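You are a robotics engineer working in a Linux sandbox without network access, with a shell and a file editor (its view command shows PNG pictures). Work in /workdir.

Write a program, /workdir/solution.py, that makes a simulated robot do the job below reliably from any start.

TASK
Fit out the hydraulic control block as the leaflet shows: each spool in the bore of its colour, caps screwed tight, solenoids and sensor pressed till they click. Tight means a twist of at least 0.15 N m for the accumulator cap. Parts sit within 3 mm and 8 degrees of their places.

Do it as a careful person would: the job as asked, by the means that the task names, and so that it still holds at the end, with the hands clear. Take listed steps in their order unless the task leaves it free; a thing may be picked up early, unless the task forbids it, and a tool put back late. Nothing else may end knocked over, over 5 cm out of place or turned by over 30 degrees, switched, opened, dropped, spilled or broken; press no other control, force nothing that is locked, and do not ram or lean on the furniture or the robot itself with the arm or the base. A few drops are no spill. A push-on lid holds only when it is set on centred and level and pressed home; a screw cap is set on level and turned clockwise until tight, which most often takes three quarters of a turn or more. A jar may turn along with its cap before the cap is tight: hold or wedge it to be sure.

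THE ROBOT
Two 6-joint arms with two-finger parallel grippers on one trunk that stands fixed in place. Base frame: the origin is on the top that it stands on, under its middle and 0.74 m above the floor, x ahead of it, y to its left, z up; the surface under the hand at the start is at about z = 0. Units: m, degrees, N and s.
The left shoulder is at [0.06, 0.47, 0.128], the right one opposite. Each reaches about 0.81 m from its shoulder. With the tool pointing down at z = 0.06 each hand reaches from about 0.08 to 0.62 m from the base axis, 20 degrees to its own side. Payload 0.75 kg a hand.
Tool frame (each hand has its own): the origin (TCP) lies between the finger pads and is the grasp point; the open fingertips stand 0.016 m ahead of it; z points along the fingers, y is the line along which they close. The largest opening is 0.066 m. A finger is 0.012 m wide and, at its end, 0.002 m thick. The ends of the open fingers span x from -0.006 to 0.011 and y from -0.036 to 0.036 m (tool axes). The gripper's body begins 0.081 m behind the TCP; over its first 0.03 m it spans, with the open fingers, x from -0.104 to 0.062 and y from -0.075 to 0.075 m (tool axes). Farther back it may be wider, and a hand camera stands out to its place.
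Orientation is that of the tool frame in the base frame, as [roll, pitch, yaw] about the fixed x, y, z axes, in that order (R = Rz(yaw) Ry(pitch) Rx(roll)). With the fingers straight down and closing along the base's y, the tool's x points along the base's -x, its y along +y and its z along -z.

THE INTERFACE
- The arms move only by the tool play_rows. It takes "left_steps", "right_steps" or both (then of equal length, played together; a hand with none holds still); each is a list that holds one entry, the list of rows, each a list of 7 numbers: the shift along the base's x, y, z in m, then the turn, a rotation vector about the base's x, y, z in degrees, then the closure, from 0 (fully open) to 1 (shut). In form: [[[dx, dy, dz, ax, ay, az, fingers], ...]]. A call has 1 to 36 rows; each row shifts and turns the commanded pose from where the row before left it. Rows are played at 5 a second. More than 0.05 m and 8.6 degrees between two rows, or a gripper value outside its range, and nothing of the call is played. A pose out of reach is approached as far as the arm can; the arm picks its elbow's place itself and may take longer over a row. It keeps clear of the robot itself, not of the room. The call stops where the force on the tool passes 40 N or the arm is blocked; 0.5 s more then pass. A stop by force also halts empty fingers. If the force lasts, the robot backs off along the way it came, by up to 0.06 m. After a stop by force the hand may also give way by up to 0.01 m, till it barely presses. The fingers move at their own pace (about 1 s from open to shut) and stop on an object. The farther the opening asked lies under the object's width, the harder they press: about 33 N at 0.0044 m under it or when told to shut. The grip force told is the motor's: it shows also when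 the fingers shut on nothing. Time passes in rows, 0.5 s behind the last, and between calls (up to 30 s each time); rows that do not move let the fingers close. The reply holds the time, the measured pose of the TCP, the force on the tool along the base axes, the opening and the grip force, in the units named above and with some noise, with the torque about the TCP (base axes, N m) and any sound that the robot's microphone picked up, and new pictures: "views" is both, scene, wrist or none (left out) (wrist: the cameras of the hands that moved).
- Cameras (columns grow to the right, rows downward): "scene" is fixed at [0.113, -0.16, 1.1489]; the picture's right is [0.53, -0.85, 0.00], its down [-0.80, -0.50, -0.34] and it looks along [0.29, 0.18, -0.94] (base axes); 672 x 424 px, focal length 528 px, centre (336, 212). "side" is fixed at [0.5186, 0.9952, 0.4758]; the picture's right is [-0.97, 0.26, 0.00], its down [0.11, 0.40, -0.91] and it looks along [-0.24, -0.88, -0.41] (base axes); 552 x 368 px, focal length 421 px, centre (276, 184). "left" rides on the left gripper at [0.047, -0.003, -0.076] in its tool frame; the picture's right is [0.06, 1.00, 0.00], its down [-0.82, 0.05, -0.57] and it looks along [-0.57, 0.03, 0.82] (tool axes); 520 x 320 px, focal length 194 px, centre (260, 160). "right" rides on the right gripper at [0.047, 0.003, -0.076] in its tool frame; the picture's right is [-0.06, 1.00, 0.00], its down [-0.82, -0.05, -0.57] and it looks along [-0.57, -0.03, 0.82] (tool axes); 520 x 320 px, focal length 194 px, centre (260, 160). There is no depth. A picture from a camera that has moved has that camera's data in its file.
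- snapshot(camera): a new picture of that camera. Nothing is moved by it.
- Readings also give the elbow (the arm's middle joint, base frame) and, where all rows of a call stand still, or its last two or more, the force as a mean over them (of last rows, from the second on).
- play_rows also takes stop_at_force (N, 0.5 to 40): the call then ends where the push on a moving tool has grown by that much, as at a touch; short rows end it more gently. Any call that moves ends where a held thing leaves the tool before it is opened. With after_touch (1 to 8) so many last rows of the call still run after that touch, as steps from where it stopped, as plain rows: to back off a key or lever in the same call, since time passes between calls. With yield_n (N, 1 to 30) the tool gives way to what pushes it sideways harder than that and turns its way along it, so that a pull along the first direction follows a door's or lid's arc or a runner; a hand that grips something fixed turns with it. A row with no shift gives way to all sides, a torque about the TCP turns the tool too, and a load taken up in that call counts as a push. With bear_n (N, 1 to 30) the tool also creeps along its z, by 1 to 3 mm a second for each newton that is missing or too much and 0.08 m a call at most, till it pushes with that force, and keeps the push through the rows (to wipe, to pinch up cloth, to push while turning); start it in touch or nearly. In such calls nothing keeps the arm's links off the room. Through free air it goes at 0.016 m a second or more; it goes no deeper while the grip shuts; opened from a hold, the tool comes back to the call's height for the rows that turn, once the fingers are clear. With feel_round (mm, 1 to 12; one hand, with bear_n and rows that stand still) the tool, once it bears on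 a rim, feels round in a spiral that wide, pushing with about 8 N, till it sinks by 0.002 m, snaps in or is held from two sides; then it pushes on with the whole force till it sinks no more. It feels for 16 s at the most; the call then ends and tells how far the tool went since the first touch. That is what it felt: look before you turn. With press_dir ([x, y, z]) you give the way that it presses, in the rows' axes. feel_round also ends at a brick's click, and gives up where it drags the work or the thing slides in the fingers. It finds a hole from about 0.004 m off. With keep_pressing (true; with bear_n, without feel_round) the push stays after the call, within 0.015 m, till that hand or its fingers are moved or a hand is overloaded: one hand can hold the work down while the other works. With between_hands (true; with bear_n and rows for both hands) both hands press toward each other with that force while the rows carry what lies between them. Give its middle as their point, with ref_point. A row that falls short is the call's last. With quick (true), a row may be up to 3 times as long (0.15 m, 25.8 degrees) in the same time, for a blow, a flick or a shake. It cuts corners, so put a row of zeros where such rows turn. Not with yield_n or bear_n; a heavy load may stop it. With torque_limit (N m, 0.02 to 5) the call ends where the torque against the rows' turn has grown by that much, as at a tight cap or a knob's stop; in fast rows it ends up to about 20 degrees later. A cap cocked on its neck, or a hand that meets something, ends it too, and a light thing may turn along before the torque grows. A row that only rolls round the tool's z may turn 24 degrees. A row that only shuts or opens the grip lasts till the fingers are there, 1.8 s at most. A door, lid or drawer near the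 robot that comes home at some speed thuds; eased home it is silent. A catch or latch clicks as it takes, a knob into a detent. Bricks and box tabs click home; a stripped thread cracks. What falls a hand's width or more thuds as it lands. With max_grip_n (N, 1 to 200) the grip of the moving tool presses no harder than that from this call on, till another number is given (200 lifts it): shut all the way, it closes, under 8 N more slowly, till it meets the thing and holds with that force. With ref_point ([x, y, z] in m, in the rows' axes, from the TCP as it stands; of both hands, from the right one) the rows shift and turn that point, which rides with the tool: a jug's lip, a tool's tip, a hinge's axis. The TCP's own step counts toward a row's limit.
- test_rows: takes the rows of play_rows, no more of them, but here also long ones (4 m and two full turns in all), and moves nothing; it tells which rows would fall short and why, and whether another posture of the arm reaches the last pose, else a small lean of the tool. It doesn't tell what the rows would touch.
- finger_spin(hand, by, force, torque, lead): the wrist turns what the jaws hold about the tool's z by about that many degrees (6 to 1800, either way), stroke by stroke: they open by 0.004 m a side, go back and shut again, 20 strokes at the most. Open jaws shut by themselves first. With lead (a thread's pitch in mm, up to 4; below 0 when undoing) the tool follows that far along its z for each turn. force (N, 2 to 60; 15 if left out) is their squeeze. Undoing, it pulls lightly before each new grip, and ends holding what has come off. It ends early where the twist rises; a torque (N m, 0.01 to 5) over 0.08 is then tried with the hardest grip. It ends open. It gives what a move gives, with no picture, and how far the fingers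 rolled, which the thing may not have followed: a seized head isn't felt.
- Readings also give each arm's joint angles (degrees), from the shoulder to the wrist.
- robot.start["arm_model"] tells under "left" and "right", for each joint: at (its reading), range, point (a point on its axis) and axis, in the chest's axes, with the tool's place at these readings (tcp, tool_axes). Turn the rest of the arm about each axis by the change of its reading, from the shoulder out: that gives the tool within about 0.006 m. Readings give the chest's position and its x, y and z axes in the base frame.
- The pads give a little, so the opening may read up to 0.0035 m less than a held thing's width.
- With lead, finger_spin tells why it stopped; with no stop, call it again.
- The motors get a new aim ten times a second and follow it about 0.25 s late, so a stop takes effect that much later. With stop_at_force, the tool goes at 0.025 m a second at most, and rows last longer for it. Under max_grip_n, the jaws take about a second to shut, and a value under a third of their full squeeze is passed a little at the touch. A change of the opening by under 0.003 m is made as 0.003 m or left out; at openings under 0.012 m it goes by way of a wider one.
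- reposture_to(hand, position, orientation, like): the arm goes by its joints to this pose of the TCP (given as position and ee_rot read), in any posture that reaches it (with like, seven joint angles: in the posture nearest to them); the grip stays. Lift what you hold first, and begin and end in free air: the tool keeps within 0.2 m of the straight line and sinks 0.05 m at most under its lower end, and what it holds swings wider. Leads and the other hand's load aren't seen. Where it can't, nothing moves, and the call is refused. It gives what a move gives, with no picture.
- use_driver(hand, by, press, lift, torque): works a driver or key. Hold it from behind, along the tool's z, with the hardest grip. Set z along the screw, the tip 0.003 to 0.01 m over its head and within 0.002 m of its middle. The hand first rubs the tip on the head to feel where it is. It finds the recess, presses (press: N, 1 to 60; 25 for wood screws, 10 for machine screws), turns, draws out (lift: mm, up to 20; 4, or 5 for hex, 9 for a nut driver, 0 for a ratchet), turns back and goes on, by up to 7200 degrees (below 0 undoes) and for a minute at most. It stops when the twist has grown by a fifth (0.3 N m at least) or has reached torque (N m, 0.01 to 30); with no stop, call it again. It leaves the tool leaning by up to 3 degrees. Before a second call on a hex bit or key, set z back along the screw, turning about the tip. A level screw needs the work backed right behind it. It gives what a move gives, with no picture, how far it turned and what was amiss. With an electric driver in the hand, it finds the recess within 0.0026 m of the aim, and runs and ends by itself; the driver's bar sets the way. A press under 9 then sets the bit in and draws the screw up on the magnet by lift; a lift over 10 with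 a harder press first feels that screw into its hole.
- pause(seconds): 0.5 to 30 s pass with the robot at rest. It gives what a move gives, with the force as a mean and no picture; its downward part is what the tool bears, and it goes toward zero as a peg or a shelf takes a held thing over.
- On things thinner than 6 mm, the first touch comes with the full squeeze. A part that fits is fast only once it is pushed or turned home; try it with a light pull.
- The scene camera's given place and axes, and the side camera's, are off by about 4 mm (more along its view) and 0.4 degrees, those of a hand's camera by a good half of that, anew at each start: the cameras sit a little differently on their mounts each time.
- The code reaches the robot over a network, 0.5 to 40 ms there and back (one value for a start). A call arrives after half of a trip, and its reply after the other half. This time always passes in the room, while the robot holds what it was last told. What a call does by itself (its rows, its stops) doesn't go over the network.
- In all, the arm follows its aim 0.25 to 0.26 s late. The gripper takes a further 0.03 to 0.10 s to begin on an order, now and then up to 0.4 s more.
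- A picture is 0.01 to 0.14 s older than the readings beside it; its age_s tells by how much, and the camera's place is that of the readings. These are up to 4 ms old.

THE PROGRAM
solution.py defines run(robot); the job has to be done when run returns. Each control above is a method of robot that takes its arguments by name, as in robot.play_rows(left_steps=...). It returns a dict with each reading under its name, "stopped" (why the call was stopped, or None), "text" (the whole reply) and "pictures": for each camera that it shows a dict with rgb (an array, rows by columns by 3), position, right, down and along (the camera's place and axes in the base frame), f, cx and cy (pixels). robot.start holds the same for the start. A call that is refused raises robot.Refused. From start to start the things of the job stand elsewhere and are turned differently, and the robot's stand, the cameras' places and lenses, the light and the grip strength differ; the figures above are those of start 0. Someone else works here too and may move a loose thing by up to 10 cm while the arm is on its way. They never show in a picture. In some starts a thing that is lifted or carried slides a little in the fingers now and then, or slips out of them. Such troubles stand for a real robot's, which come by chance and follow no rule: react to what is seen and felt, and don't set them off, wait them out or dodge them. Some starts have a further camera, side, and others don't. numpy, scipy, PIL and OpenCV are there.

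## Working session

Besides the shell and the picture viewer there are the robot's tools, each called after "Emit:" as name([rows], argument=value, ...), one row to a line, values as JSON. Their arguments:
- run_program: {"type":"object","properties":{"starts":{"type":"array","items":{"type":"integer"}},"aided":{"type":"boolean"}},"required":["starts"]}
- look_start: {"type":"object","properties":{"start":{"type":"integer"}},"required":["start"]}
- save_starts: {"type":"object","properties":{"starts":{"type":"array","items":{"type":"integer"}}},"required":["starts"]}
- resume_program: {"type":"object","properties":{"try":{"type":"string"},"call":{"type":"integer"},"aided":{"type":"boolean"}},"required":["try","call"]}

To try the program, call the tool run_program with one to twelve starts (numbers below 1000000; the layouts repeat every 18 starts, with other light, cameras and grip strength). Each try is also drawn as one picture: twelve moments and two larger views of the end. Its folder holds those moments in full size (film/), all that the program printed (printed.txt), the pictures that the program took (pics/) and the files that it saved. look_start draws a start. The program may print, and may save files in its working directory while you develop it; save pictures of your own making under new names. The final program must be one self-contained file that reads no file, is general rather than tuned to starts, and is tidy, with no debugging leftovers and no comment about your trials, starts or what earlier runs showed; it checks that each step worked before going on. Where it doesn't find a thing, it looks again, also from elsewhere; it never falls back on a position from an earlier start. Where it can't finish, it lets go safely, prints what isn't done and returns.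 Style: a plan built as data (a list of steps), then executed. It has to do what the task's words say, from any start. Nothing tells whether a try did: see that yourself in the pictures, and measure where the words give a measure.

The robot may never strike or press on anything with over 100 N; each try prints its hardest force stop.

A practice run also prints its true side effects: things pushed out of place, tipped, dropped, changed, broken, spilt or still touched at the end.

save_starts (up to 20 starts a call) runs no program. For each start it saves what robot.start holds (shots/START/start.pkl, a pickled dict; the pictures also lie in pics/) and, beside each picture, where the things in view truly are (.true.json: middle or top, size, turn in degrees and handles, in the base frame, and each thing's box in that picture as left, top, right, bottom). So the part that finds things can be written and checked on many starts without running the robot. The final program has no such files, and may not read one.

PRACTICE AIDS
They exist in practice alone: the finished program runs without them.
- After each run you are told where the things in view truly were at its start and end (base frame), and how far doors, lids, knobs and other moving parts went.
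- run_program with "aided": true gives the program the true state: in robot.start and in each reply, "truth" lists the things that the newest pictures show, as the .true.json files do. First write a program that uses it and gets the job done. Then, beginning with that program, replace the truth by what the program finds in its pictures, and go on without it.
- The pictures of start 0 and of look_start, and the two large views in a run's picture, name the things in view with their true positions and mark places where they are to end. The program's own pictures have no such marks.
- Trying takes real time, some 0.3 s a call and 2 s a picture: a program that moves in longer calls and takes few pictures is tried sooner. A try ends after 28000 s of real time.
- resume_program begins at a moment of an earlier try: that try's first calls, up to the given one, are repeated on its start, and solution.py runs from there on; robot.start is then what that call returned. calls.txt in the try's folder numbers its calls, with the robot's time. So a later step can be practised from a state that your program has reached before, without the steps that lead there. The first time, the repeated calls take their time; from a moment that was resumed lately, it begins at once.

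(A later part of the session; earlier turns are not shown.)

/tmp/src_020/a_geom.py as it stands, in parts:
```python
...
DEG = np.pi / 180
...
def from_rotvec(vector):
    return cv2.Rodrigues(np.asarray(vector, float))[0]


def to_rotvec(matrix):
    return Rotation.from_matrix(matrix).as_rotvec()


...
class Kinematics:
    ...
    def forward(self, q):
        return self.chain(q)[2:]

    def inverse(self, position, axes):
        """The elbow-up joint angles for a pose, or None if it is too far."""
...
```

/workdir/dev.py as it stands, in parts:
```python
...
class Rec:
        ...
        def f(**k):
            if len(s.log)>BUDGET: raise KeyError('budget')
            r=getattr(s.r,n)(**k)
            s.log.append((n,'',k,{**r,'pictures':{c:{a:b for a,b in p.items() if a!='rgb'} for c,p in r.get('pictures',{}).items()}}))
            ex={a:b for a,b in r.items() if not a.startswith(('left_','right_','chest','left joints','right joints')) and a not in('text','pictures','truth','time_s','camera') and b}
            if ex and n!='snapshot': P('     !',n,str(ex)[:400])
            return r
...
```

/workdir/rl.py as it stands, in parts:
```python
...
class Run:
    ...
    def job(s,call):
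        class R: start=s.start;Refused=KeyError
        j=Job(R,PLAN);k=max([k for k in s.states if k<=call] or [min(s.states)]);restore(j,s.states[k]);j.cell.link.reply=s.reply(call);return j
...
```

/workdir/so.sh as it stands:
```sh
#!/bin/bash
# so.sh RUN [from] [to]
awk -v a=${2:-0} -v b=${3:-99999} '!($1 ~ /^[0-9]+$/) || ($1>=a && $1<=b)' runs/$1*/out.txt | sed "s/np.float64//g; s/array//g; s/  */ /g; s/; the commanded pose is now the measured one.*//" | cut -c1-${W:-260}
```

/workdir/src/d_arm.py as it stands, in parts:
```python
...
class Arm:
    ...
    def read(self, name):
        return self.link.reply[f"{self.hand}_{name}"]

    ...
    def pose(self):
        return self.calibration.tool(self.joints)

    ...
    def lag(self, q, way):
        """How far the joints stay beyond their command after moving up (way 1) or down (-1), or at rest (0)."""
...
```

Emit:
run_program(starts=[0,1,2,3,4,5,6,7], aided=true)

```text
start 0: the program ran to its end; ended at 3295 s after 1301 calls; force stops 0; side effects: none; picture: runs/022_start0/film.png
truly, at the start (base frame, m): valve spring middle [0.432, 0.517, 0.01], turned 69.0 degrees; red spool middle [0.507, 0.418, 0.017], turned -40.0 degrees; valve spring middle [0.618, 0.271, 0.01], turned -29.0 degrees; green spool middle [0.274, 0.301, 0.017], turned 58.0 degrees; valve spring middle [0.192, 0.188, 0.01], turned -171.0 degrees; blue spool middle [0.356, 0.541, 0.017], turned 148.0 degrees; valve spring middle [0.271, 0.145, 0.01], turned 42.0 degrees; gold spool middle [0.252, 0.025, 0.017], turned -82.0 degrees; accumulator spring middle [0.303, 0.184, 0.011], turned 165.0 degrees; accumulator piston middle [0.14, 0.287, 0.008], turned 96.0 degrees; accumulator spring middle [0.549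, 0.456, 0.011], turned 24.0 degrees; accumulator piston middle [0.253, 0.512, 0.008], turned -50.0 degrees; oil strainer middle [0.469, -0.399, 0.018], turned 177.0 degrees; shift solenoid middle [0.186, 0.069, 0.014], turned 36.0 degrees; shift solenoid middle [0.148, -0.062, 0.014], turned 132.0 degrees; shift solenoid middle [0.48, -0.139, 0.014], turned -106.0 degrees
truly, at the end (base frame, m): valve spring middle [0.432, 0.517, 0.01], turned 69.0 degrees; red spool middle [0.507, 0.418, 0.017], turned -40.0 degrees; valve spring middle [0.618, 0.271, 0.01], turned -29.0 degrees; green spool middle [0.274, 0.301, 0.017], turned 58.0 degrees; valve spring middle [0.192, 0.188, 0.01], turned -171.0 degrees; blue spool middle [0.356, 0.541, 0.017], turned 148.0 degrees; valve spring middle [0.271, 0.145, 0.01], turned 42.0 degrees; gold spool middle [0.252, 0.025, 0.017], turned -82.0 degrees; accumulator spring middle [0.352, -0.027, 0.041], turned 39.0 degrees; accumulator piston middle [0.353, -0.026, 0.06], turned 90.0 degrees; accumulator spring middle [0.352, 0.125, 0.041], turned -24.0 degrees; accumulator piston middle [0.353, 0.125, 0.06], turned -113.0 degrees; oil strainer middle [0.469, -0.399, 0.018], turned 177.0 degrees; shift solenoid middle [0.186, 0.069, 0.014], turned 36.0 degrees; shift solenoid middle [0.148, -0.062, 0.014], turned 132.0 degrees; shift solenoid middle [0.48, -0.139, 0.014], turned -106.0 degrees
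EXC

start 1: the program ran to its end; ended at 812 s after 372 calls; force stops 0; side effects: hb cap1 is still touched; picture: runs/022_start1/film.png
truly, at the start (base frame, m): valve spring middle [0.199, 0.261, 0.01], turned -90.0 degrees; red spool middle [0.511, -0.066, 0.017], turned 86.0 degrees; valve spring middle [0.594, 0.333, 0.01], turned -86.0 degrees; green spool middle [0.362, 0.507, 0.017], turned 33.0 degrees; valve spring middle [0.257, 0.132, 0.01], turned 93.0 degrees; blue spool middle [0.248, 0.187, 0.017], turned 101.0 degrees; valve spring middle [0.524, 0.105, 0.01], turned 14.0 degrees; gold spool middle [0.259, -0.029, 0.017], turned 89.0 degrees; accumulator spring middle [0.442, 0.137, 0.011], turned -146.0 degrees; accumulator piston middle [0.34, 0.138, 0.008], turned 166.0 degrees; accumulator spring middle [0.229, 0.395, 0.011], turned -60.0 degrees; accumulator piston middle [0.139, 0.269, 0.008], turned -99.0 degrees; oil strainer middle [0.512, -0.255, 0.018], turned 34.0 degrees; shift solenoid middle [0.224, 0.028, 0.014], turned -106.0 degrees; shift solenoid middle [0.419, -0.467, 0.014], turned -75.0 degrees; shift solenoid middle [0.161, -0.105, 0.014], turned 69.0 degrees
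truly, at the end (base frame, m): valve spring middle [0.199, 0.261, 0.01], turned -90.0 degrees; red spool middle [0.511, -0.066, 0.017], turned 86.0 degrees; valve spring middle [0.594, 0.333, 0.01], turned -86.0 degrees; green spool middle [0.362, 0.507, 0.017], turned 33.0 degrees; valve spring middle [0.257, 0.132, 0.01], turned 93.0 degrees; blue spool middle [0.248, 0.187, 0.017], turned 101.0 degrees; valve spring middle [0.524, 0.105, 0.01], turned 14.0 degrees; gold spool middle [0.259, -0.029, 0.017], turned 89.0 degrees; accumulator spring middle [0.353, -0.075, 0.041], turned -126.0 degrees; accumulator piston middle [0.353, -0.075, 0.06], turned 153.0 degrees; accumulator spring middle [0.352, 0.076, 0.041], turned -121.0 degrees; accumulator piston middle [0.353, 0.075, 0.06], turned -82.0 degrees; oil strainer middle [0.512, -0.255, 0.018], turned 34.0 degrees; shift solenoid middle [0.224, 0.028, 0.014], turned -106.0 degrees; shift solenoid middle [0.419, -0.467, 0.014], turned -75.0 degrees; shift solenoid middle [0.161, -0.105, 0.014], turned 69.0 degrees
EXC

start 2: the program ran to its end; ended at 2597 s after 1093 calls; force stops 0; side effects: none; picture: runs/022_start2/film.png
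truly, at the start (base frame, m): valve spring middle [0.474, 0.115, 0.01], turned 150.0 degrees; red spool middle [0.43, -0.018, 0.017], turned -68.0 degrees; valve spring middle [0.076, 0.236, 0.01], turned 123.0 degrees; green spool middle [0.475, 0.052, 0.017], turned 11.0 degrees; valve spring middle [0.211, -0.036, 0.01], turned 35.0 degrees; blue spool middle [0.229, -0.093, 0.017], turned 138.0 degrees; gold spool middle [0.215, 0.089, 0.017], turned 48.0 degrees; accumulator spring middle [0.461, 0.172, 0.011], turned 99.0 degrees; accumulator piston middle [0.146, -0.014, 0.008], turned -143.0 degrees; accumulator spring middle [0.119, 0.08, 0.011], turned 29.0 degrees; accumulator piston middle [0.344, 0.1, 0.008], turned -158.0 degrees; oil strainer middle [0.413, -0.204, 0.018], turned 137.0 degrees; shift solenoid middle [0.58, -0.22, 0.014], turned -13.0 degrees; shift solenoid middle [0.452, -0.394, 0.014], turned 62.0 degrees; shift solenoid middle [0.356, -0.47, 0.014], turned -108.0 degrees; shift solenoid middle [0.17, -0.193, 0.014], turned -63.0 degrees
truly, at the end (base frame, m): valve spring middle [0.358, -0.124, 0.023], turned 38.0 degrees; red spool middle [0.357, 0.026, 0.05], turned -118.0 degrees; valve spring middle [0.357, -0.074, 0.023], turned -164.0 degrees; green spool middle [0.357, -0.024, 0.05], turned -118.0 degrees; valve spring middle [0.358, -0.024, 0.023], turned -32.0 degrees; blue spool middle [0.357, -0.074, 0.05], turned 118.0 degrees; valve spring middle [0.357, 0.026, 0.023], turned -68.0 degrees; gold spool middle [0.357, -0.124, 0.05], turned 128.0 degrees; accumulator spring middle [0.303, 0.025, 0.041], turned 72.0 degrees; accumulator piston middle [0.303, -0.125, 0.06], turned -36.0 degrees; accumulator spring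 middle [0.304, -0.124, 0.041], turned -108.0 degrees; accumulator piston middle [0.303, 0.026, 0.06], turned -47.0 degrees; oil strainer middle [0.413, -0.204, 0.018], turned 137.0 degrees; shift solenoid middle [0.58, -0.22, 0.014], turned -13.0 degrees; shift solenoid middle [0.357, 0.026, 0.095], turned -21.0 degrees; shift solenoid middle [0.356, -0.47, 0.014], turned -108.0 degrees
EXC

start 3: the program ran to its end; ended at 851 s after 408 calls; force stops 0; side effects: hb cap0 is still touched; picture: runs/022_start3/film.png
truly, at the start (base frame, m): valve spring middle [0.482, 0.318, 0.01], turned -109.0 degrees; red spool middle [0.527, 0.383, 0.017], turned -179.0 degrees; valve spring middle [0.079, 0.278, 0.01], turned 145.0 degrees; green spool middle [0.272, 0.273, 0.017], turned 162.0 degrees; valve spring middle [0.176, 0.066, 0.01], turned -119.0 degrees; blue spool middle [0.245, 0.165, 0.017], turned 138.0 degrees; valve spring middle [0.481, 0.224, 0.01], turned -61.0 degrees; gold spool middle [0.521, 0.313, 0.017], turned -64.0 degrees; accumulator spring middle [0.223, 0.316, 0.011], turned 26.0 degrees; accumulator piston middle [0.191, 0.166, 0.008], turned 30.0 degrees; accumulator spring middle [0.491, 0.489, 0.011], turned -114.0 degrees; accumulator piston middle [0.255, 0.433, 0.008], turned 25.0 degrees; oil strainer middle [0.505, 0.185, 0.018], turned 68.0 degrees; shift solenoid middle [0.497, 0.0, 0.014], turned -117.0 degrees; shift solenoid middle [0.171, -0.093, 0.014], turned 52.0 degrees; shift solenoid middle [0.476, -0.219, 0.014], turned 75.0 degrees
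truly, at the end (base frame, m): valve spring middle [0.482, 0.318, 0.01], turned -109.0 degrees; red spool middle [0.527, 0.383, 0.017], turned -179.0 degrees; valve spring middle [0.079, 0.278, 0.01], turned 145.0 degrees; green spool middle [0.272, 0.273, 0.017], turned 162.0 degrees; valve spring middle [0.176, 0.066, 0.01], turned -119.0 degrees; blue spool middle [0.245, 0.165, 0.017], turned 138.0 degrees; valve spring middle [0.481, 0.224, 0.01], turned -61.0 degrees; gold spool middle [0.521, 0.313, 0.017], turned -64.0 degrees; accumulator spring middle [0.352, 0.025, 0.041], turned 49.0 degrees; accumulator piston middle [0.353, 0.025, 0.06], turned 50.0 degrees; accumulator spring middle [0.354, 0.175, 0.041], turned -159.0 degrees; accumulator piston middle [0.354, 0.174, 0.06], turned -5.0 degrees; oil strainer middle [0.505, 0.185, 0.018], turned 68.0 degrees; shift solenoid middle [0.497, 0.0, 0.014], turned -117.0 degrees; shift solenoid middle [0.171, -0.093, 0.014], turned 52.0 degrees; shift solenoid middle [0.476, -0.219, 0.014], turned 75.0 degrees
EXC

start 4: the program ran to its end; ended at 2960 s after 1301 calls; force stops 1, the hardest at 40 N; side effects: hb solenoid3 is still touched; picture: runs/022_start4/film.png
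truly, at the start (base frame, m): valve spring middle [0.497, 0.352, 0.01], turned 37.0 degrees; red spool middle [0.31, 0.1, 0.017], turned 179.0 degrees; valve spring middle [0.223, 0.429, 0.01], turned -93.0 degrees; green spool middle [0.483, 0.119, 0.017], turned -80.0 degrees; valve spring middle [0.465, 0.064, 0.01], turned 88.0 degrees; blue spool middle [0.13, 0.203, 0.017], turned 176.0 degrees; valve spring middle [0.144, -0.11, 0.01], turned -8.0 degrees; gold spool middle [0.1, 0.251, 0.017], turned 80.0 degrees; accumulator spring middle [0.331, 0.379, 0.011], turned 160.0 degrees; accumulator piston middle [0.386, 0.422, 0.008], turned -170.0 degrees; accumulator spring middle [0.175, 0.082, 0.011], turned -86.0 degrees; accumulator piston middle [0.208, 0.024, 0.008], turned 81.0 degrees; oil strainer middle [0.177, -0.18, 0.018], turned 3.0 degrees; shift solenoid middle [0.217, -0.105, 0.014], turned -83.0 degrees; shift solenoid middle [0.451, -0.162, 0.014], turned 9.0 degrees; shift solenoid middle [0.287, -0.191, 0.014], turned 128.0 degrees
truly, at the end (base frame, m): valve spring middle [0.356, 0.024, 0.023], turned -80.0 degrees; red spool middle [0.357, 0.025, 0.05], turned -162.0 degrees; valve spring middle [0.357, -0.075, 0.023], turned -175.0 degrees; green spool middle [0.357, -0.025, 0.05], turned 95.0 degrees; valve spring middle [0.357, -0.125, 0.023], turned 92.0 degrees; blue spool middle [0.357, -0.076, 0.05], turned 134.0 degrees; gold spool middle [0.357, -0.126, 0.05], turned 10.0 degrees; accumulator spring middle [0.302, -0.127, 0.041], turned 14.0 degrees; accumulator piston middle [0.303, -0.125, 0.06], turned 95.0 degrees; accumulator spring middle [0.303, 0.024, 0.041], turned -119.0 degrees; accumulator piston middle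 [0.303, 0.025, 0.06], turned -122.0 degrees; oil strainer middle [0.177, -0.18, 0.018], turned 3.0 degrees; shift solenoid middle [0.217, -0.105, 0.014], turned -83.0 degrees; shift solenoid middle [0.451, -0.162, 0.014], turned 9.0 degrees; shift solenoid middle [0.287, -0.191, 0.014], turned 128.0 degrees; shift solenoid middle [0.361, 0.024, 0.112], turned -44.0 degrees
EXC

start 5: the program ran to its end; ended at 1464 s after 646 calls; force stops 0; side effects: none; picture: runs/022_start5/film.png
truly, at the start (base frame, m): valve spring middle [0.454, 0.299, 0.01], turned -19.0 degrees; red spool middle [0.113, 0.36, 0.017], turned 19.0 degrees; green spool middle [0.392, 0.354, 0.017], turned -82.0 degrees; valve spring middle [0.079, 0.174, 0.01], turned 32.0 degrees; blue spool middle [0.113, 0.205, 0.017], turned 10.0 degrees; gold spool middle [0.176, 0.124, 0.017], turned -128.0 degrees; accumulator spring middle [0.432, 0.379, 0.011], turned -122.0 degrees; accumulator piston middle [0.174, 0.019, 0.008], turned -96.0 degrees; accumulator spring middle [0.134, 0.275, 0.011], turned -159.0 degrees; accumulator piston middle [0.443, 0.147, 0.008], turned -50.0 degrees; oil strainer middle [0.444, -0.231, 0.018], turned -37.0 degrees; shift solenoid middle [0.162, -0.217, 0.018], turned -150.0 degrees; shift solenoid middle [0.266, -0.37, 0.018], turned -100.0 degrees; shift solenoid middle [0.157, -0.168, 0.014], turned -136.0 degrees; shift solenoid middle [0.321, -0.1, 0.014], turned -119.0 degrees; accumulator cap middle [0.504, -0.28, 0.01], turned -169.0 degrees
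truly, at the end (base frame, m): red spool middle [0.113, 0.36, 0.017], turned 19.0 degrees; valve spring middle [0.307, -0.025, 0.023], turned -100.0 degrees; green spool middle [0.392, 0.354, 0.017], turned -82.0 degrees; valve spring middle [0.307, 0.026, 0.023], turned -50.0 degrees; blue spool middle [0.113, 0.205, 0.017], turned 10.0 degrees; gold spool middle [0.176, 0.124, 0.017], turned -128.0 degrees; accumulator piston middle [0.253, -0.024, 0.06], turned 141.0 degrees; accumulator piston middle [0.253, 0.125, 0.06], turned -73.0 degrees; oil strainer middle [0.444, -0.231, 0.018], turned -37.0 degrees; shift solenoid middle [0.162, -0.217, 0.018], turned -150.0 degrees; shift solenoid middle [0.266, -0.37, 0.018], turned -100.0 degrees; shift solenoid middle [0.157, -0.168, 0.014], turned -136.0 degrees; shift solenoid middle [0.321, -0.1, 0.014], turned -119.0 degrees; accumulator cap middle [0.253, -0.025, 0.079], turned -115.0 degrees; accumulator cap middle [0.253, 0.125, 0.079], turned -104.0 degrees; temperature sensor middle [0.412, -0.388, 0.009], turned -19.0 degrees
EXC

start 6: the program ran to its end; ended at 2837 s after 1301 calls; force stops 0; side effects: hb spool2 is still touched; picture: runs/022_start6/film.png
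truly, at the start (base frame, m): valve spring middle [0.468, 0.417, 0.01], turned 159.0 degrees; red spool middle [0.336, 0.438, 0.017], turned 155.0 degrees; valve spring middle [0.503, 0.339, 0.01], turned -158.0 degrees; green spool middle [0.394, 0.504, 0.017], turned 171.0 degrees; valve spring middle [0.298, 0.432, 0.01], turned -179.0 degrees; blue spool middle [0.238, 0.459, 0.017], turned 137.0 degrees; valve spring middle [0.23, -0.027, 0.01], turned 43.0 degrees; gold spool middle [0.551, 0.238, 0.017], turned -23.0 degrees; accumulator spring middle [0.5, 0.233, 0.011], turned -11.0 degrees; accumulator piston middle [0.573, 0.009, 0.008], turned -67.0 degrees; accumulator spring middle [0.222, 0.337, 0.011], turned -165.0 degrees; accumulator piston middle [0.225, 0.176, 0.008], turned 140.0 degrees; oil strainer middle [0.559, -0.313, 0.018], turned 16.0 degrees; shift solenoid middle [0.469, -0.03, 0.014], turned 86.0 degrees; shift solenoid middle [0.526, -0.125, 0.014], turned -46.0 degrees; shift solenoid middle [0.316, -0.432, 0.014], turned -59.0 degrees
truly, at the end (base frame, m): red spool middle [0.406, 0.075, 0.05], turned 138.0 degrees; green spool middle [0.406, 0.025, 0.05], turned 21.0 degrees; valve spring middle [0.407, 0.024, 0.023], turned 24.0 degrees; blue spool middle [0.408, -0.026, 0.11], turned -44.0 degrees; valve spring middle [0.407, 0.075, 0.023], turned 27.0 degrees; gold spool middle [0.551, 0.238, 0.017], turned -23.0 degrees; accumulator spring middle [0.352, 0.075, 0.041], turned 150.0 degrees; accumulator piston middle [0.352, 0.075, 0.06], turned 153.0 degrees; oil strainer middle [0.559, -0.313, 0.018], turned 16.0 degrees; shift solenoid middle [0.469, -0.03, 0.014], turned 86.0 degrees; shift solenoid middle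 [0.526, -0.125, 0.014], turned -46.0 degrees; shift solenoid middle [0.316, -0.432, 0.014], turned -59.0 degrees; shift solenoid middle [0.4, -0.417, 0.014], turned -9.0 degrees; accumulator cap middle [0.353, -0.075, 0.079], turned -87.0 degrees; accumulator cap middle [0.353, 0.075, 0.079], turned 84.0 degrees; temperature sensor middle [0.477, -0.198, 0.009], turned -6.0 degrees
EXC

start 7: the program ran to its end; ended at 2476 s after 1056 calls; force stops 1, the hardest at 54 N; side effects: none; picture: runs/022_start7/film.png
truly, at the start (base frame, m): valve spring middle [0.36, 0.499, 0.01], turned 127.0 degrees; red spool middle [0.375, 0.275, 0.017], turned -155.0 degrees; valve spring middle [0.268, 0.608, 0.01], turned -85.0 degrees; green spool middle [0.315, 0.458, 0.017], turned 116.0 degrees; valve spring middle [0.1, 0.307, 0.01], turned -167.0 degrees; blue spool middle [0.328, 0.239, 0.017], turned 69.0 degrees; valve spring middle [0.129, 0.233, 0.01], turned 30.0 degrees; gold spool middle [0.34, 0.277, 0.017], turned 165.0 degrees; accumulator spring middle [0.055, 0.14, 0.011], turned -120.0 degrees; accumulator piston middle [0.056, 0.223, 0.008], turned -13.0 degrees; accumulator spring middle [0.366, 0.385, 0.011], turned 108.0 degrees; accumulator piston middle [0.277, 0.283, 0.012], turned 100.0 degrees; oil strainer middle [0.08, 0.012, 0.018], turned 123.0 degrees; shift solenoid middle [0.393, -0.237, 0.014], turned 7.0 degrees; shift solenoid middle [0.438, -0.053, 0.014], turned -155.0 degrees; shift solenoid middle [0.23, -0.306, 0.014], turned -20.0 degrees
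truly, at the end (base frame, m): valve spring middle [0.256, 0.225, 0.023], turned 66.0 degrees; red spool middle [0.257, 0.224, 0.05], turned -135.0 degrees; valve spring middle [0.256, 0.174, 0.023], turned 177.0 degrees; green spool middle [0.257, 0.174, 0.05], turned 71.0 degrees; valve spring middle [0.257, 0.125, 0.023], turned 126.0 degrees; blue spool middle [0.257, 0.125, 0.05], turned 42.0 degrees; valve spring middle [0.257, 0.075, 0.023], turned -31.0 degrees; gold spool middle [0.256, 0.075, 0.05], turned 164.0 degrees; accumulator spring middle [0.204, 0.074, 0.041], turned -155.0 degrees; accumulator piston middle [0.203, 0.074, 0.06], turned 39.0 degrees; accumulator spring middle [0.204, 0.225, 0.041], turned 111.0 degrees; accumulator piston middle [0.203, 0.225, 0.06], turned -64.0 degrees; oil strainer middle [0.08, 0.012, 0.018], turned 123.0 degrees; shift solenoid middle [0.393, -0.237, 0.014], turned 7.0 degrees; shift solenoid middle [0.438, -0.053, 0.014], turned -155.0 degrees; shift solenoid middle [0.23, -0.306, 0.014], turned -20.0 degrees
EXC
```

```bash
cd /workdir; for d in runs/022_*; do echo "$d $(grep -c TROUBLE $d/out.txt) $(grep '==' $d/out.txt | tail -1) $(tail -1 $d/out.txt | cut -c1-150)"; done
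```

```text
runs/022_start0 5 1229 == ('screw tight', 'cap', 'left accumulator') t3076 real4047 
runs/022_start1 5  367 == ('screw tight', 'cap', 'left accumulator') t804 real1278 
runs/022_start2 9 1080 == ('press home', 'solenoid', 'green') t2554 real3714 
runs/022_start3 5  403 == ('screw tight', 'cap', 'left accumulator') t844 real1328 
runs/022_start4 5 1264 == ('put in', 'solenoid', 'red') t2878 real4198 
runs/022_start5 6     seen = [other for other in self.cell.inspect(arm, part.centre, 0.035) if other.kind == part.kind] 
runs/022_start6 6 1285 == ('put in', 'blue spool', 'blue') t2795 real4199 
runs/022_start7 10 1047 == ('press home', 'solenoid', 'red') t2447 real3762 
```

```bash
cd /workdir
for s in 0 1 2 3 4 5 6 7; do echo "--- $s"; W=170 ./so.sh 022_start$s | grep -E 'TROUBLE|NOT THERE|NO HOLD|STUCK|after|lost|Error|plan None' | awk '{k=$2 $3 $4 $5; if(k==p){n++} else {if(n)print "   (x" n " more)"; n=0; print}; p=k}' | head -24; done
```

```text
--- 0
 207 STUCK 0.0217
   (x3 more)
 309 TROUBLE the piston didn't go into its bore
 468 TROUBLE no piston was found that a hand can take
   (x1 more)
 748 NO HOLD
   (x2 more)
 996 TROUBLE no piston was found that a hand can take
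1107 TROUBLE the left arm was stopped: stopped in row 19 (left hand): the held thing left the tool
1109 lost at [354.34 120.96 111.2 ]
 if len(s.log)>BUDGET: raise KeyError('budget')
KeyError: 'budget'
--- 1
 341 TROUBLE the cap isn't on its bore
--- 2
 273 TROUBLE the piston didn't go into its bore
 441 plan None
 718 TROUBLE the left arm was stopped: None
 926 TROUBLE the right arm was stopped: stopped in row 9 (right hand): the held thing left the tool
 928 lost at [ 450.91 -396.85 43.93]
 952 TROUBLE the right arm was stopped: stopped in row 10 (right hand): the held thing left the tool
 954 lost at [ 470.14 -398.18 44.93]
1033 TROUBLE the solenoid didn't click
--- 3
 380 TROUBLE the cap isn't on its bore
--- 4
 207 STUCK 0.021
 226 STUCK 0.0217
   (x2 more)
 273 TROUBLE the piston didn't go into its bore
 457 ! play_rows {'stopped': 'stopped in row 16 (right hand): the force on the tool passed its limit at 40 N (the readings are from after the stop)
 493 TROUBLE the cap doesn't get tight
 532 plan None
   (x1 more)
 814 TROUBLE the valve spring didn't go into its bore
1061 TROUBLE the green spool didn't go into its bore
1188 TROUBLE the left arm was stopped: None
 if len(s.log)>BUDGET: raise KeyError('budget')
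KeyError: 'budget'
--- 5
 579 TROUBLE the valve spring didn't go into its bore
 632 TROUBLE the left arm was stopped: None
--- 6
 170 TROUBLE the accumulator spring didn't go into its bore
 222 STUCK 0.0218
   (x2 more)
 295 STUCK 0.0216
   (x1 more)
 320 plan None
   (x3 more)
 566 TROUBLE no cap was found that a hand can take
 566 plan None
 825 TROUBLE the valve spring didn't go into its bore
1019 TROUBLE the red spool didn't go into its bore
   (x1 more)
1249 TROUBLE the green spool didn't go into its bore
 if len(s.log)>BUDGET: raise KeyError('budget')
KeyError: 'budget'
--- 7
 192 STUCK 0.0217
   (x1 more)
 214 STUCK 0.0215
 215 TROUBLE the piston didn't go into its bore
   (x1 more)
 413 NOT THERE
 552 TROUBLE the cap isn't on its bore
 644 ! play_rows {'stopped': 'stopped in row 21 (left hand): the force on the tool passed its limit at 54 N (the readings are from after the stop)
 644 TROUBLE the left arm was stopped: stopped in row 21 (left hand): the force on the tool passed its limit at 54 N (the readings are from after the stop)
 938 TROUBLE the gold spool didn't go into its bore
1007 TROUBLE the left arm was stopped: stopped in row 5 (left hand): the held thing left the tool
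1021 TROUBLE the solenoid didn't click
```

```bash
cd /workdir && W=200 ./so.sh 022_start1 335 372 | head -40; echo; ./so.sh 022_start5 640 | tail -14 | cut -c1-200
```

```text
 336 rolled to 150 [ 5.32 -1.65 6.36] 0.0306
 341 stroke [ 5.9 -3.36 10.51] 0.0152
 341 TROUBLE the cap isn't on its bore
 344 == ('screw tight', 'cap', 'left accumulator') t771 real1239
 349 stroke [2.85 0.94 3.13] 0.0234
 349 TROUBLE the cap isn't on its bore
 352 == ('screw tight', 'cap', 'left accumulator') t782 real1252
 357 stroke [2.24 0.23 4.33] 0.0221
 357 TROUBLE the cap isn't on its bore
 360 == ('screw tight', 'cap', 'left accumulator') t794 real1266
 365 stroke [ 3.45 1.05 -1.12] 0.0189
 365 TROUBLE the cap isn't on its bore
 367 == ('screw tight', 'cap', 'left accumulator') t804 real1278
 372 stroke [ 2.25 1.08 -0.79] 0.0189
 372 TROUBLE the cap isn't on its bore
 372 Traceback (most recent call last):
 File "solution.py", line 1962, in run
 experiment(job)
 ~~~~~~~~~~^^^^^
 File "solution.py", line 1965, in experiment
 def experiment(job): job.work();job.finish();P('DONE real%.0f'%(time.time()-T0));print('DONE')
 ~~~~~~~~^^
 File "solution.py", line 1896, in work
 self.actions[action](KINDS[name], bore)
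 ~~~~~~~~~~~~~~~~~~~~^^^^^^^^^^^^^^^^^^^
 File "solution.py", line 1835, in screw_tight
 raise Trouble("the cap isn't on its bore")
<run_path>.Trouble: the cap isn't on its bore


 ~~~~~~~~~^^^^^^^^^^^^^^^^^^^^^^^^^^^^^^^^^^^^^^^^^^^^^^^^^^^^^^^^^^^^
 File "solution.py", line 1562, in tour
 self.travel(arm, q)
 ~~~~~~~~~~~^^^^^^^^
 File "solution.py", line 1554, in travel
 self.move(arm, q)
 ~~~~~~~~~^^^^^^^^
 File "solution.py", line 1542, in move
 arm.follow(way)
 ~~~~~~~~~~^^^^^
 File "solution.py", line 639, in follow
 raise Trouble(f"the {self.hand} arm was stopped: {self.link.reply['stopped']}")
<run_path>.Trouble: the left arm was stopped: None
```

```bash
cd /workdir && W=150 ./so.sh 022_start6 100 172 | head -60
```

```text
 124 found solenoid [ 524. -127. 14.] z0.01 s0.66; accumulator spring [500. 230. 11.] z1.00 s0.87; gold spool [551. 235. 18.] z1.00 s0.85; green spool
 124 == ('put in', 'accumulator spring', 'left accumulator') t216 real464
 124 plan ('left', ([222., 335., 11.]), -20.0, (0.3), None)
 128 found accumulator spring [222. 334. 11.] z1.00 s0.86
 128 plan ('left', ([222., 334., 11.]), -20.0, (0.3), None)
 133 grip: polish [-0.34 0.05 0.54] miss [ 1.61 0.77 -0.31] gap 0.0192
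 136 held [ 2.49 -0. 15.11] -19.5 -> [ 2.42 0. 14.63] -19.5 fit 61 true [ 4.6 1.01 16.95] tilt 1 (mine 0)
 142 down 6.4 [ 2.28 0.52 -2.49]
 143 down 6.4 [ 2.78 0.43 -5.05]
 148 truth [('accumulator spring', [1.6, 2.6, -35.0], 0)]
 148 == ('put in', 'accumulator spring', 'right accumulator') t300 real566
 148 plan ('left', ([500., 230., 11.]), -20.0, (3.8), None)
 153 found accumulator spring [500. 230. 11.] z1.00 s0.83; valve spring [456. 251. 7.] z0.00 s0.33
 153 plan ('left', ([500., 230., 11.]), -20.0, (3.8), None)
 158 grip: polish [-0.25 -0.18 0.14] miss [ 1.34 0.67 -3.22] gap 0.0192
 161 held [ 3.83 -0. 12.64] -20.2 -> [ 3.97 0.27 12.04] -19.0 fit 51 true [ 0.55 -0.36 11.51] tilt 1 (mine 1)
 167 down 3.5 [4.71 0.41 1.26]
 168 down 3.5 [ 5.43 -0.58 1. ]
 169 down 3.5 [ 5.66 -0.79 1.02]
 170 TROUBLE the accumulator spring didn't go into its bore
 self.actions[action](KINDS[name], bore)
 ~~~~~~~~~~~~~~~~~~~~^^^^^^^^^^^^^^^^^^^
 File "solution.py", line 1804, in put_in
 if self.enter(stance, mouth, forth * np.cross(across, UP) + aside * across):
 ~~~~~~~~~~^^^^^^^^^^^^^^^^^^^^^^^^^^^^^^^^^^^^^^^^^^^^^^^^^^^^^^^^^^^^^^
 File "solution.py", line 1771, in enter
 arm.centre(foot, mouth + offset - UP * CHAMFER)
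 ~~~~~~~~~~^^^^^^^^^^^^^^^^^^^^^^^^^^^^^^^^^^^^^
 File "solution.py", line 676, in centre
 self.follow([q + np.clip(turns, -2, 2) @ np.eye(6)[3:5] * DEG * 0.85])
 ~~~~~~~~~~~^^^^^^^^^^^^^^^^^^^^^^^^^^^^^^^^^^^^^^^^^^^^^^^^^^^^^^^^^^^
 File "solution.py", line 638, in follow
 if not self.play(self.rows(self.leading(path))):
 ~~~~~~~~~^^^^^^^^^^^^^^^^^^^^^^^^^^^^^^^
 File "solution.py", line 604, in play
 reply = self.link.call("play_rows", **{f"{self.hand}_steps": [rows[first:first + MOST_ROWS]]}, **options)
 File "solution.py", line 520, in call
 reply = getattr(self.robot, control)(**arguments)
 File "solution.py", line 1918, in f
 if len(s.log)>BUDGET: raise KeyError('budget')
 ^^^^^^^^^^^^^^^^^^^^^^^^
KeyError: 'budget'
```

```bash
cd /workdir && W=150 ./so.sh 022_start0 150 240 | head -50
```

```text
 159 found accumulator spring [236. 196. 11.] z1.00 s0.88; green spool [272. 299. 18.] z1.00 s0.77; valve spring [270. 143. 10.] z1.00 s0.87; solenoid
 159 plan ('right', ([236., 196., 11.]), -30.0, (1.9), None)
 164 found accumulator spring [237. 195. 11.] z1.00 s0.88
 164 plan ('right', ([237., 195., 11.]), -30.0, (1.8), None)
 170 grip: polish [-0.59 0.62 1.05] miss [0.42 0.59 2.49] gap 0.0192
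 174 held [ 0.26 -0. 16.59] -29.6 -> [-0.45 -0.5 16.91] -29.6 fit 43 true [-0.81 -1.22 18.14] tilt 1 (mine 0)
 178 down 5.0 [ 0.03 -0.62 -3.62]
 179 down 9.0 [ 0.1 -0.94 -5.82]
 180 down 9.0 [ 0.33 -0.94 -6.08]
 181 down 9.0 [ 0.43 -0.83 -8.39]
 186 truth [('accumulator spring', [0.1, 0.6, -35.0], 0)]
 186 == ('put in', 'piston', 'left accumulator') t394 real760
 186 plan ('left', ([251., 510., 8.]), -10.0, (0.6), None)
 192 found piston [251. 510. 7.] z1.00 s0.61
 192 plan ('left', ([251., 510., 7.]), -10.0, (0.6), None)
 197 grip: polish [-0.04 0.08 -0.51] miss [-0.6 0. -1.83] gap 0.0217
 200 held [ 2.43 0. 14.6 ] -10.7 -> [ 1.98 -0.27 15.05] -12.5 fit 52 true [ 2.27 1.59 13.52] tilt 1 (mine 2)
 205 down 4.5 [-0.41 0.31 -3.23]
 207 STUCK 0.0217
 210 held [ 1.98 -0.27 15.05] -12.5 -> [ 0.68 -0.27 15.98] -11.0 fit 44 true [ 0.34 1.83 17.38] tilt 18 (mine 1)
 213 down 5.8 [ 0.24 -0.09 -4.19]
 218 truth [('accumulator spring', [0.7, 2.6, -35.0], 0), ('accumulator piston', [1.7, 1.6, -16.0], 0)]
 218 == ('put in', 'piston', 'right accumulator') t465 real845
 218 plan ('left', ([138., 284., 8.]), -10.0, (2.4), None)
 223 found piston [138. 284. 7.] z1.00 s0.65
 223 plan ('left', ([138., 284., 7.]), -10.0, (2.4), None)
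 228 grip: polish [-0.03 -0.1 -0.01] miss [-0.86 -0.35 -1.17] gap 0.0217
 231 held [ 2.2 0. 14.76] -11.2 -> [ 2.26 -0.12 14.79] -12.1 fit 42 true [ 0.14 0.56 13.23] tilt 1 (mine 1)
 233 down 4.2 [-0.41 -0.31 -0.07]
 234 down 4.2 [ 0.23 -0.49 -2.99]
 236 STUCK 0.0217
 239 held [ 2.26 -0.12 14.79] -12.1 -> [ 1.69 -0.62 15.18] -11.5 fit 42 true [-1.36 0.65 18.4 ] tilt 17 (mine 1)
 experiment(job)
 ~~~~~~~~~~^^^^^
 File "solution.py", line 1965, in experiment
 def experiment(job): job.work();job.finish();P('DONE real%.0f'%(time.time()-T0));print('DONE')
 ~~~~~~~~^^
 File "solution.py", line 1896, in work
 self.actions[action](KINDS[name], bore)
 ~~~~~~~~~~~~~~~~~~~~^^^^^^^^^^^^^^^^^^^
 File "solution.py", line 1843, in screw_tight
 P(' truth', truth_near(arm, self.cell.mouth(bore)), 'height', height_over(self.cell.fitted[bore], arm.look())) # dev
 ~~~~~~~~~~^^^^^^^^^^^^^^^^^^^^^^^^^^^^
 File "solution.py", line 1937, in truth_near
 arm.look();return [(t['name'],((np.(t['centre'])-x)*1e3).round(1).tolist(),t.get('tilt')) for t in last_truth() if 'centre' in t and np.hypot(*(t['ce
 ~~~~~~~~^^
 File "solution.py", line 728, in look
 reply = self.link.call("snapshot", camera=self.hand)
 File "solution.py", line 520, in call
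 reply = getattr(self.robot, control)(**arguments)
```

```bash
cd /workdir && cat > t_fric.py <<'E'
exec(open('/workdir/rl.py').read())
def moves(r,a,job):
    cmd=None;out=[];prev=None
    for i,(n,_,k,rep) in enumerate(r.log):
        if n=='reposture_to' and k['hand']==a.hand: cmd=np.array(k['position']),Rotation.from_euler('xyz',k['orientation'],True).as_matrix()
        elif n=='play_rows' and a.hand+'_steps' in k and cmd is not None:
            C=[cmd]
            for w in k[a.hand+'_steps'][0]: C.append((C[-1][0]+w[:3],from_rotvec(np.array(w[3:6])*DEG)@C[-1][1]))
            cmd=C[-1]
            if rep['stopped'] or any('out of reach' in x for x in rep): cmd=None;continue
            job.cell.link.reply=rep;q=a.joints
            if len(C)>3 and len(C)<=36 and prev is not None:
                cf,cl,cl2=(a.kinematics.inverse(*C[j]) for j in (-1,-2,-3))
                if np.abs(cl-cl2).max()<1e-6 and np.abs(cl-cf).max()>1e-5:
                    t=cf+a.lag(cf,0);t=cf+a.lag(t,0);out.append(dict(i=i+1,q=q,t=t,way=np.sign((cl-cf).round(6)),move=t-prev,z=a.pose[0][2],cf=cf,cl=cl))
            prev=q
    return out
if __name__=='__main__':
  for s in range(8):
    r=Run(f'022_start{s}');job=r.job(200)
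    for a in job.cell.arms:
        M=[m for m in moves(r,a,job) if m['z']>0.14 and np.abs(m['move']).max()>3*DEG]
        R=np.array([m['q']-m['t'] for m in M])/DEG;W=np.array([m['way'] for m in M])
        print(s,a.hand[0],len(M),' | '.join('%5.2f %5.2f (%.2f)'%(np.median(R[W[:,j]>0,j]),np.median(R[W[:,j]<0,j]),np.mean([R[W[:,j]>0,j].std(),R[W[:,j]<0,j].std()])) for j in range(6)))
E
python3 t_fric.py
```

```text
0 l 50  0.04  0.01 (0.12) |  0.07  0.05 (0.17) |  0.13 -0.28 (0.17) | -0.02 -0.11 (0.15) |  0.03  0.05 (0.15) |  0.06  0.05 (0.20)
0 r 91 -0.07  0.10 (0.17) |  0.04  0.25 (0.30) | -0.01 -0.90 (0.59) |  0.03  0.01 (0.15) |  0.80 -0.04 (0.65) |  0.01  0.37 (0.47)
1 l 30 -0.06 -0.03 (0.11) |  0.23  0.19 (0.16) | -0.31 -0.56 (0.26) |  0.07 -0.01 (0.14) |  0.28  0.11 (0.20) | -0.11 -0.00 (0.21)
1 r 31  0.04 -0.11 (0.12) |  0.09  0.10 (0.24) |  0.01 -0.18 (0.21) |  0.01 -0.00 (0.12) |  0.02 -0.07 (0.17) |  0.01 -0.07 (0.14)
2 l 54  0.00 -0.04 (0.18) | -0.06  0.19 (0.24) | -0.07  0.07 (0.24) |  0.09 -0.06 (0.10) | -0.11 -0.15 (0.18) | -0.09 -0.10 (0.21)
2 r 66  0.07  0.02 (0.16) |  0.04  0.05 (0.23) |  0.03 -0.06 (0.28) | -0.02 -0.02 (0.18) |  0.05 -0.08 (0.18) | -0.00  0.04 (0.24)
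3 l 29  0.09  0.06 (0.11) | -0.05 -0.04 (0.19) | -0.01 -0.24 (0.27) |  0.03 -0.11 (0.14) |  0.03  0.04 (0.23) |  0.08  0.09 (0.17)
3 r 30  0.06  0.00 (0.12) |  0.09  0.03 (0.15) | -0.05 -0.36 (0.25) | -0.01 -0.15 (0.07) |  0.08  0.12 (0.24) |  0.08  0.01 (0.18)
4 l 67  0.04  0.07 (0.16) |  0.09  0.17 (0.21) | -0.26 -0.46 (0.22) |  0.00 -0.06 (0.14) |  0.19  0.15 (0.20) |  0.12  0.02 (0.22)
4 r 65 -0.15 -0.09 (0.16) |  0.14  0.08 (0.17) | -0.01 -0.37 (0.24) |  0.11 -0.02 (0.12) |  0.03  0.01 (0.19) | -0.17 -0.11 (0.25)
5 l 28  0.10  0.09 (0.17) |  0.11  0.01 (0.19) |  0.05 -0.09 (0.27) | -0.02 -0.02 (0.17) | -0.04 -0.16 (0.19) |  0.41  0.08 (0.28)
5 r 30 -0.00  0.01 (0.11) |  0.12  0.20 (0.21) | -0.19 -0.38 (0.28) | -0.01  0.04 (0.13) |  0.11 -0.03 (0.19) |  0.07 -0.01 (0.14)
6 l 90 -0.03  0.00 (0.14) |  0.12  0.01 (0.17) |  0.05 -0.34 (0.28) |  0.01 -0.12 (0.10) |  0.02  0.04 (0.23) | -0.05 -0.10 (0.20)
6 r 91 -0.06 -0.08 (0.15) |  0.01  0.03 (0.17) |  0.19 -0.09 (0.24) |  0.10 -0.11 (0.12) | -0.33 -0.26 (0.21) | -0.15 -0.21 (0.21)
7 l 37 -0.09 -0.13 (0.13) |  0.04  0.00 (0.19) |  0.05 -0.04 (0.17) |  0.11 -0.00 (0.11) |  0.04 -0.15 (0.16) | -0.07 -0.14 (0.19)
7 r 30  0.01 -0.09 (0.10) |  0.08  0.14 (0.18) |  0.06 -0.10 (0.28) |  0.03 -0.06 (0.11) | -0.01  0.04 (0.18) |  0.04 -0.12 (0.19)
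```

```bash
cd /workdir && cat > /tmp/a.py <<'E'
exec(open('/workdir/t_fric.py').read().split("if __name__")[0])
r=Run('022_start6');job=r.job(200);a=job.cell.arms[0]
for m in moves(r,a,job):
    if 130<m['i']<146 or 155<m['i']<170: print(m['i'],'move',m['move']/DEG,'res',(m['q']-m['t'])/DEG)
print(m['q']/DEG)
r=Run('022_start0');job=r.job(200);a=job.cell.arms[1]
for m in moves(r,a,job)[::9]: print(m['i'],'res',(m['q']-m['t'])/DEG,(m['q']/DEG).round())
print([(i+1,n) for i,(n,_,k,rep) in enumerate(r.log) if n=='reposture_to'])
E
python3 /tmp/a.py
```

```text
132 move [ 0.39  4.56  2.24  0.12 -6.81  0.35] res [-0.26  0.06 -0.2  -0.05  0.25 -0.41]
134 move [ 0.37 -4.41 -2.07 -0.02  6.47  0.54] res [-0.23  0.09 -0.24  0.01 -0.04 -0.33]
135 move [ 17.84  48.32 -90.69  -8.11  40.5  -23.88] res [-0.08  0.03 -0.39 -0.22  0.38 -0.21]
137 move [ 0.06 -1.98  5.86  0.47 -5.48  0.96] res [-0.01  0.28 -0.29 -0.09  0.09 -0.23]
138 move [ 0.   -0.   -0.    0.08  0.15  0.  ] res [-0.02 -0.15 -0.32 -0.06  0.22 -0.08]
139 move [ 0.   -0.   -0.    0.1   0.07  0.  ] res [-0.07  0.12 -1.21 -0.06  0.83 -0.1 ]
140 move [ 0.   -0.   -0.    0.16  0.18  0.  ] res [-0.04 -0.03 -0.88 -0.1   0.55 -0.04]
141 move [ 0.   -0.   -0.    0.16  0.19  0.  ] res [-0.04  0.11 -0.37 -0.17  0.29 -0.08]
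142 move [ 0.    3.62 -0.   -0.    0.    0.  ] res [-0.16 -0.14 -0.6   0.06  0.29 -0.16]
143 move [ 0.    0.69 -0.   -0.    0.    0.  ] res [-0.05 -0.09 -0.57  0.01  0.3  -0.13]
157 move [ 0.03  0.86  5.19 -0.11 -5.68 -0.23] res [-0.09  0.81 -1.02 -0.1   0.57  0.07]
159 move [ 0.06 -2.   -2.59  0.14  4.23  0.13] res [ 0.09  0.56 -1.56  0.07  0.64  0.01]
160 move [ 29.74  -5.72  -1.59  11.   -26.57 128.84] res [-0.2   0.15 -0.81  0.13  0.52 -0.28]
162 move [ 0.47 -0.57  4.34 -0.83 -4.01 -0.32] res [-0.29  0.49 -1.04  0.09  0.45 -0.18]
163 move [-0.   -0.    0.    0.61  0.41  0.  ] res [-0.05  0.06 -1.48 -0.09  0.97  0.16]
164 move [-0.   -0.    0.    0.22  0.29  0.  ] res [-0.19 -0.15 -0.47  0.02  0.57 -0.09]
165 move [-0.   -0.    0.    0.47 -0.08  0.  ] res [-0.15  0.08 -1.75  0.    0.98  0.08]
166 move [-0.   -0.    0.    0.37  0.37  0.  ] res [-0.17  0.07 -1.43 -0.    0.8   0.02]
167 move [-0.    4.16  0.    0.    0.    0.  ] res [-0.19 -0.17 -0.53 -0.05  0.34 -0.06]
168 move [-0.    0.63  0.    0.    0.    0.  ] res [-0.12 -0.28 -0.53  0.32  0.09 -0.22]
169 move [-0.    0.79  0.    0.    0.    0.  ] res [-0.08 -0.55 -0.42  0.2   0.25 -0.25]
[  60.71   43.35   45.86  -16.25   76.48 -126.83]
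32 res [ 0.02 -0.01 -0.37  0.05  0.19  0.06] [ 53.  29.  68.  15.  55. -29.]
50 res [ 0.12  0.37 -0.17 -0.11  0.08  0.06] [59. 23. 84. -4. 35.  6.]
68 res [ 0.12  0.06 -0.29 -0.11 -0.08  0.12] [  9.  -9. 107.   4.  85.   2.]
86 res [ 0.06  0.32 -0.13 -0.09  0.21  0.26] [38.  5. 91.  4. 80.  2.]
175 res [-0.1   0.04  0.02  0.04  0.13 -0.22] [ 66.  43.  50. -24.  95. -70.]
322 res [-0.19 -0.38  0.36  0.14 -0.11 -0.05] [  58.   31.   74.   22.   86. -122.]
340 res [-0.04 -0.49 -0.04 -0.08  0.36 -0.24] [72. 20. 81.  4. 79. 75.]
360 res [-0.19 -0.44 -0.02  0.18  0.21 -0.27] [ 53.  22.  85.   4.  73. -94.]
379 res [-0.17 -0.38 -0.01  0.14  0.41  0.01] [  58.   31.   73.   22.   87. -122.]
398 res [0.05 0.21 0.07 0.14 0.1  0.17] [ 69.   7. 109.   5.  65.  13.]
417 res [-0.03  0.78 -2.61 -0.1   2.05  0.61] [ 69.  50.  36.   4.  94. 163.]
437 res [-0.11  0.12 -0.93  0.19  1.06  0.51] [  66.   20.   77.    5.   84. -140.]
456 res [ 0.02 -0.78  0.34 -0.05  0.06  0.66] [ 67.  12. 104.   0.  44.  14.]
476 res [-0.12 -0.6  -0.23 -0.37  0.53  0.44] [72. 20. 81.  4. 79. 76.]
496 res [-0.54 -0.51 -0.3   0.17  0.65 -0.18] [ 52.  22.  85.   4.  73. -94.]
515 res [-0.45 -0.51 -0.69  0.32  1.22  0.42] [  57.   31.   73.   22.   87. -121.]
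534 res [-0.39 -0.46  0.39  0.12 -0.07  0.23] [ 69.   6. 109.   5.  65.  13.]
553 res [-0.24  0.63 -3.15 -0.1   2.72  0.75] [ 69.  50.  36.   4.  95. 163.]
573 res [-0.29  0.31 -1.59  0.17  1.8   0.59] [  66.   20.   76.    5.   84. -140.]
592 res [-0.21 -1.13  0.32  0.22  0.07  0.51] [ 67.  12. 104.   0.  44.  14.]
611 res [ 0.08 -0.69 -0.25 -0.54  0.47  0.98] [72. 20. 81.  4. 79. 76.]
632 res [-0.44 -0.4  -0.59  0.77  1.11  0.45] [ 52.  22.  85.   5.  74. -93.]
651 res [-0.25 -0.03 -1.    0.32  1.44  1.18] [  57.   32.   72.   22.   88. -121.]
670 res [-0.35 -0.16  0.34  0.26 -0.28  0.8 ] [ 69.   6. 109.   5.  65.  13.]
689 res [ 0.09  0.34 -2.6  -0.48  2.3   1.52] [ 69.  49.  36.   4.  95. 164.]
709 res [-0.13  0.42 -1.78  0.02  2.09  1.27] [  66.   21.   76.    4.   85. -139.]
728 res [-0.26 -0.87  0.21  0.83 -0.11  0.32] [ 67.  12. 104.   1.  44.  14.]
748 res [-0.15 -1.11  0.54  0.49 -0.11  0.82] [66. 29. 87.  5. 64.  0.]
765 res [ 0.12  0.95 -1.24 -0.64  1.71  1.29] [ 69.  41.  57.  -3. 102. 163.]
784 res [ 0.08 -0.23  0.5   0.21 -0.2   1.35] [ 69.   6. 109.   5.  65.  14.]
803 res [-0.17 -0.53  0.2   0.55 -0.2   0.83] [66. 26. 86.  4. 67.  1.]
821 res [-0.19 -0.73  0.1   0.62 -0.24  0.8 ] [ 67.  12. 104.   1.  44.  14.]
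840 res [ 0.33 -0.7  -0.44 -0.65  0.19  1.76] [72. 20. 81.  4. 79. 77.]
859 res [-0.14 -0.17  0.24  0.66 -0.31  0.6 ] [ 67.  13. 104.   1.  44.  14.]
877 res [-0.02 -0.37  0.06  0.51 -0.09  1.05] [ 69.   6. 109.   5.  65.  14.]
896 res [ 0.41  1.45 -4.41 -0.8   3.41  1.79] [ 69.  50.  35.   4.  96. 164.]
916 res [ 0.04  0.98 -2.9   0.01  2.77  1.78] [  66.   21.   75.    4.   85. -139.]
935 res [ 0.09 -0.87 -0.08  0.5  -0.11  0.95] [ 67.  12. 104.   1.  44.  14.]
954 res [ 0.49 -0.58 -0.81 -0.76  0.4   1.95] [72. 20. 80.  4. 79. 77.]
974 res [-0.24  0.07 -1.93  0.95  2.35  0.98] [ 52.  23.  83.   5.  75. -93.]
993 res [ 0.02  0.78 -2.6   0.53  2.59  2.  ] [  58.   33.   71.   22.   89. -120.]
1014 res [-0.08  1.09 -0.25 -0.07  0.01 -0.08] [ 69.  41.  58.  -2. 101. 162.]
1033 res [ 0.16  1.24  0.09  0.02 -0.2   0.01] [ 69.   8. 109.   4.  65.  13.]
1052 res [ 0.03  0.33 -1.41  0.07  0.76  0.18] [ 69.  49.  37.   4.  93. 163.]
1072 res [ 0.    0.26 -0.5   0.22  0.24 -0.04] [  66.   20.   77.    5.   83. -140.]
1088 res [-0.07  0.1  -0.14 -0.13 -0.18 -0.08] [55. 40. 55.  4. 87. -1.]
1171 res [ 0.27  0.15 -0.02 -0.12 -0.19 -0.01] [-21.  11.  85.   4.  64.   2.]
1189 res [ 0.16  0.35  0.12 -0.15 -0.29 -0.11] [39. 11. 86.  4. 64.  2.]
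1207 res [-0.13  1.05 -1.08 -0.05  0.36 -0.05] [68. 46. 53.  4. 72.  2.]
[(1, 'reposture_to'), (3, 'reposture_to'), (311, 'reposture_to'), (999, 'reposture_to'), (1111, 'reposture_to'), (1284, 'reposture_to'), (1295, 'reposture_to')]
```

```bash
cd /workdir && cat > /tmp/a.py <<'E'
exec(open('/workdir/t_fric.py').read().split("if __name__")[0])
r=Run('022_start0');job=r.job(200);a=job.cell.arms[1]
def track(f):
    cmd=None;out=[]
    for i,(n,_,k,rep) in enumerate(r.log[:995]):
        if n=='reposture_to' and k['hand']==a.hand: cmd=np.array(k['position']),Rotation.from_euler('xyz',k['orientation'],True).as_matrix()
        elif n=='play_rows' and a.hand+'_steps' in k and cmd is not None:
            for w in k[a.hand+'_steps'][0]: cmd=f(cmd,np.array(w))
            job.cell.link.reply=rep;q=a.joints;p,R=a.kinematics.forward(q-a.lag(q,0))
            if i>311: out.append(np.r_[(p-cmd[0])*1e3,to_rotvec(R@cmd[1].T)/DEG,i])
    return np.array(out)
o=track(lambda c,w:(c[0]+w[:3],from_rotvec(w[3:6]*DEG)@c[1]))
for k in range(0,len(o),30): print(np.median(o[k:k+30],0))
for dp,da in ((3,1),(4,1),(4,2),(5,2),(4,3)):
    o=track(lambda c,w:(c[0]+w[:3].round(dp),from_rotvec(w[3:6].round(da)*DEG)@c[1]));print(dp,da,np.median(o[-60:],0))
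E
python3 /tmp/a.py
```

```text
[  0.51  -1.     2.31   0.08   0.01  -0.08 343.5 ]
[  0.05  -0.53   3.96   0.04   0.11  -0.24 400.  ]
[  0.24  -1.19   4.78  -0.11   0.2   -0.57 456.  ]
[  1.36  -1.62   5.05  -0.06   0.11  -0.57 513.  ]
[  1.64  -1.47   5.57  -0.22   0.19  -0.82 569.5 ]
[  0.18  -1.09   5.94  -0.3    0.33  -0.98 627.  ]
[  0.58  -0.76   5.12  -0.19   0.35  -1.24 683.  ]
[  0.46  -0.39   5.62   0.07   0.43  -1.21 739.  ]
[  0.15  -0.61   5.16   0.18   0.37  -1.28 793.  ]
[ -0.35   0.91   5.66   0.16   0.48  -1.31 847.  ]
[ -0.99   1.72   6.95   0.09   0.45  -1.32 901.  ]
[ -0.91   2.34   8.72  -0.09   0.49  -1.3  957.5 ]
[ -1.21   3.66   7.88  -0.64   1.05  -1.35 990.  ]
3 1 [ -37.73 -100.22   -6.84   -1.5    -7.46   10.42  939.  ]
4 1 [ -0.21   0.14   0.73  -1.5   -7.46  10.42 939.  ]
4 2 [ -0.21   0.14   0.73   0.08   0.01   0.04 939.  ]
5 2 [ -1.55   2.24   7.89   0.08   0.01   0.04 939.  ]
4 3 [ -0.21   0.14   0.73  -0.14   0.54  -1.35 939.  ]
```

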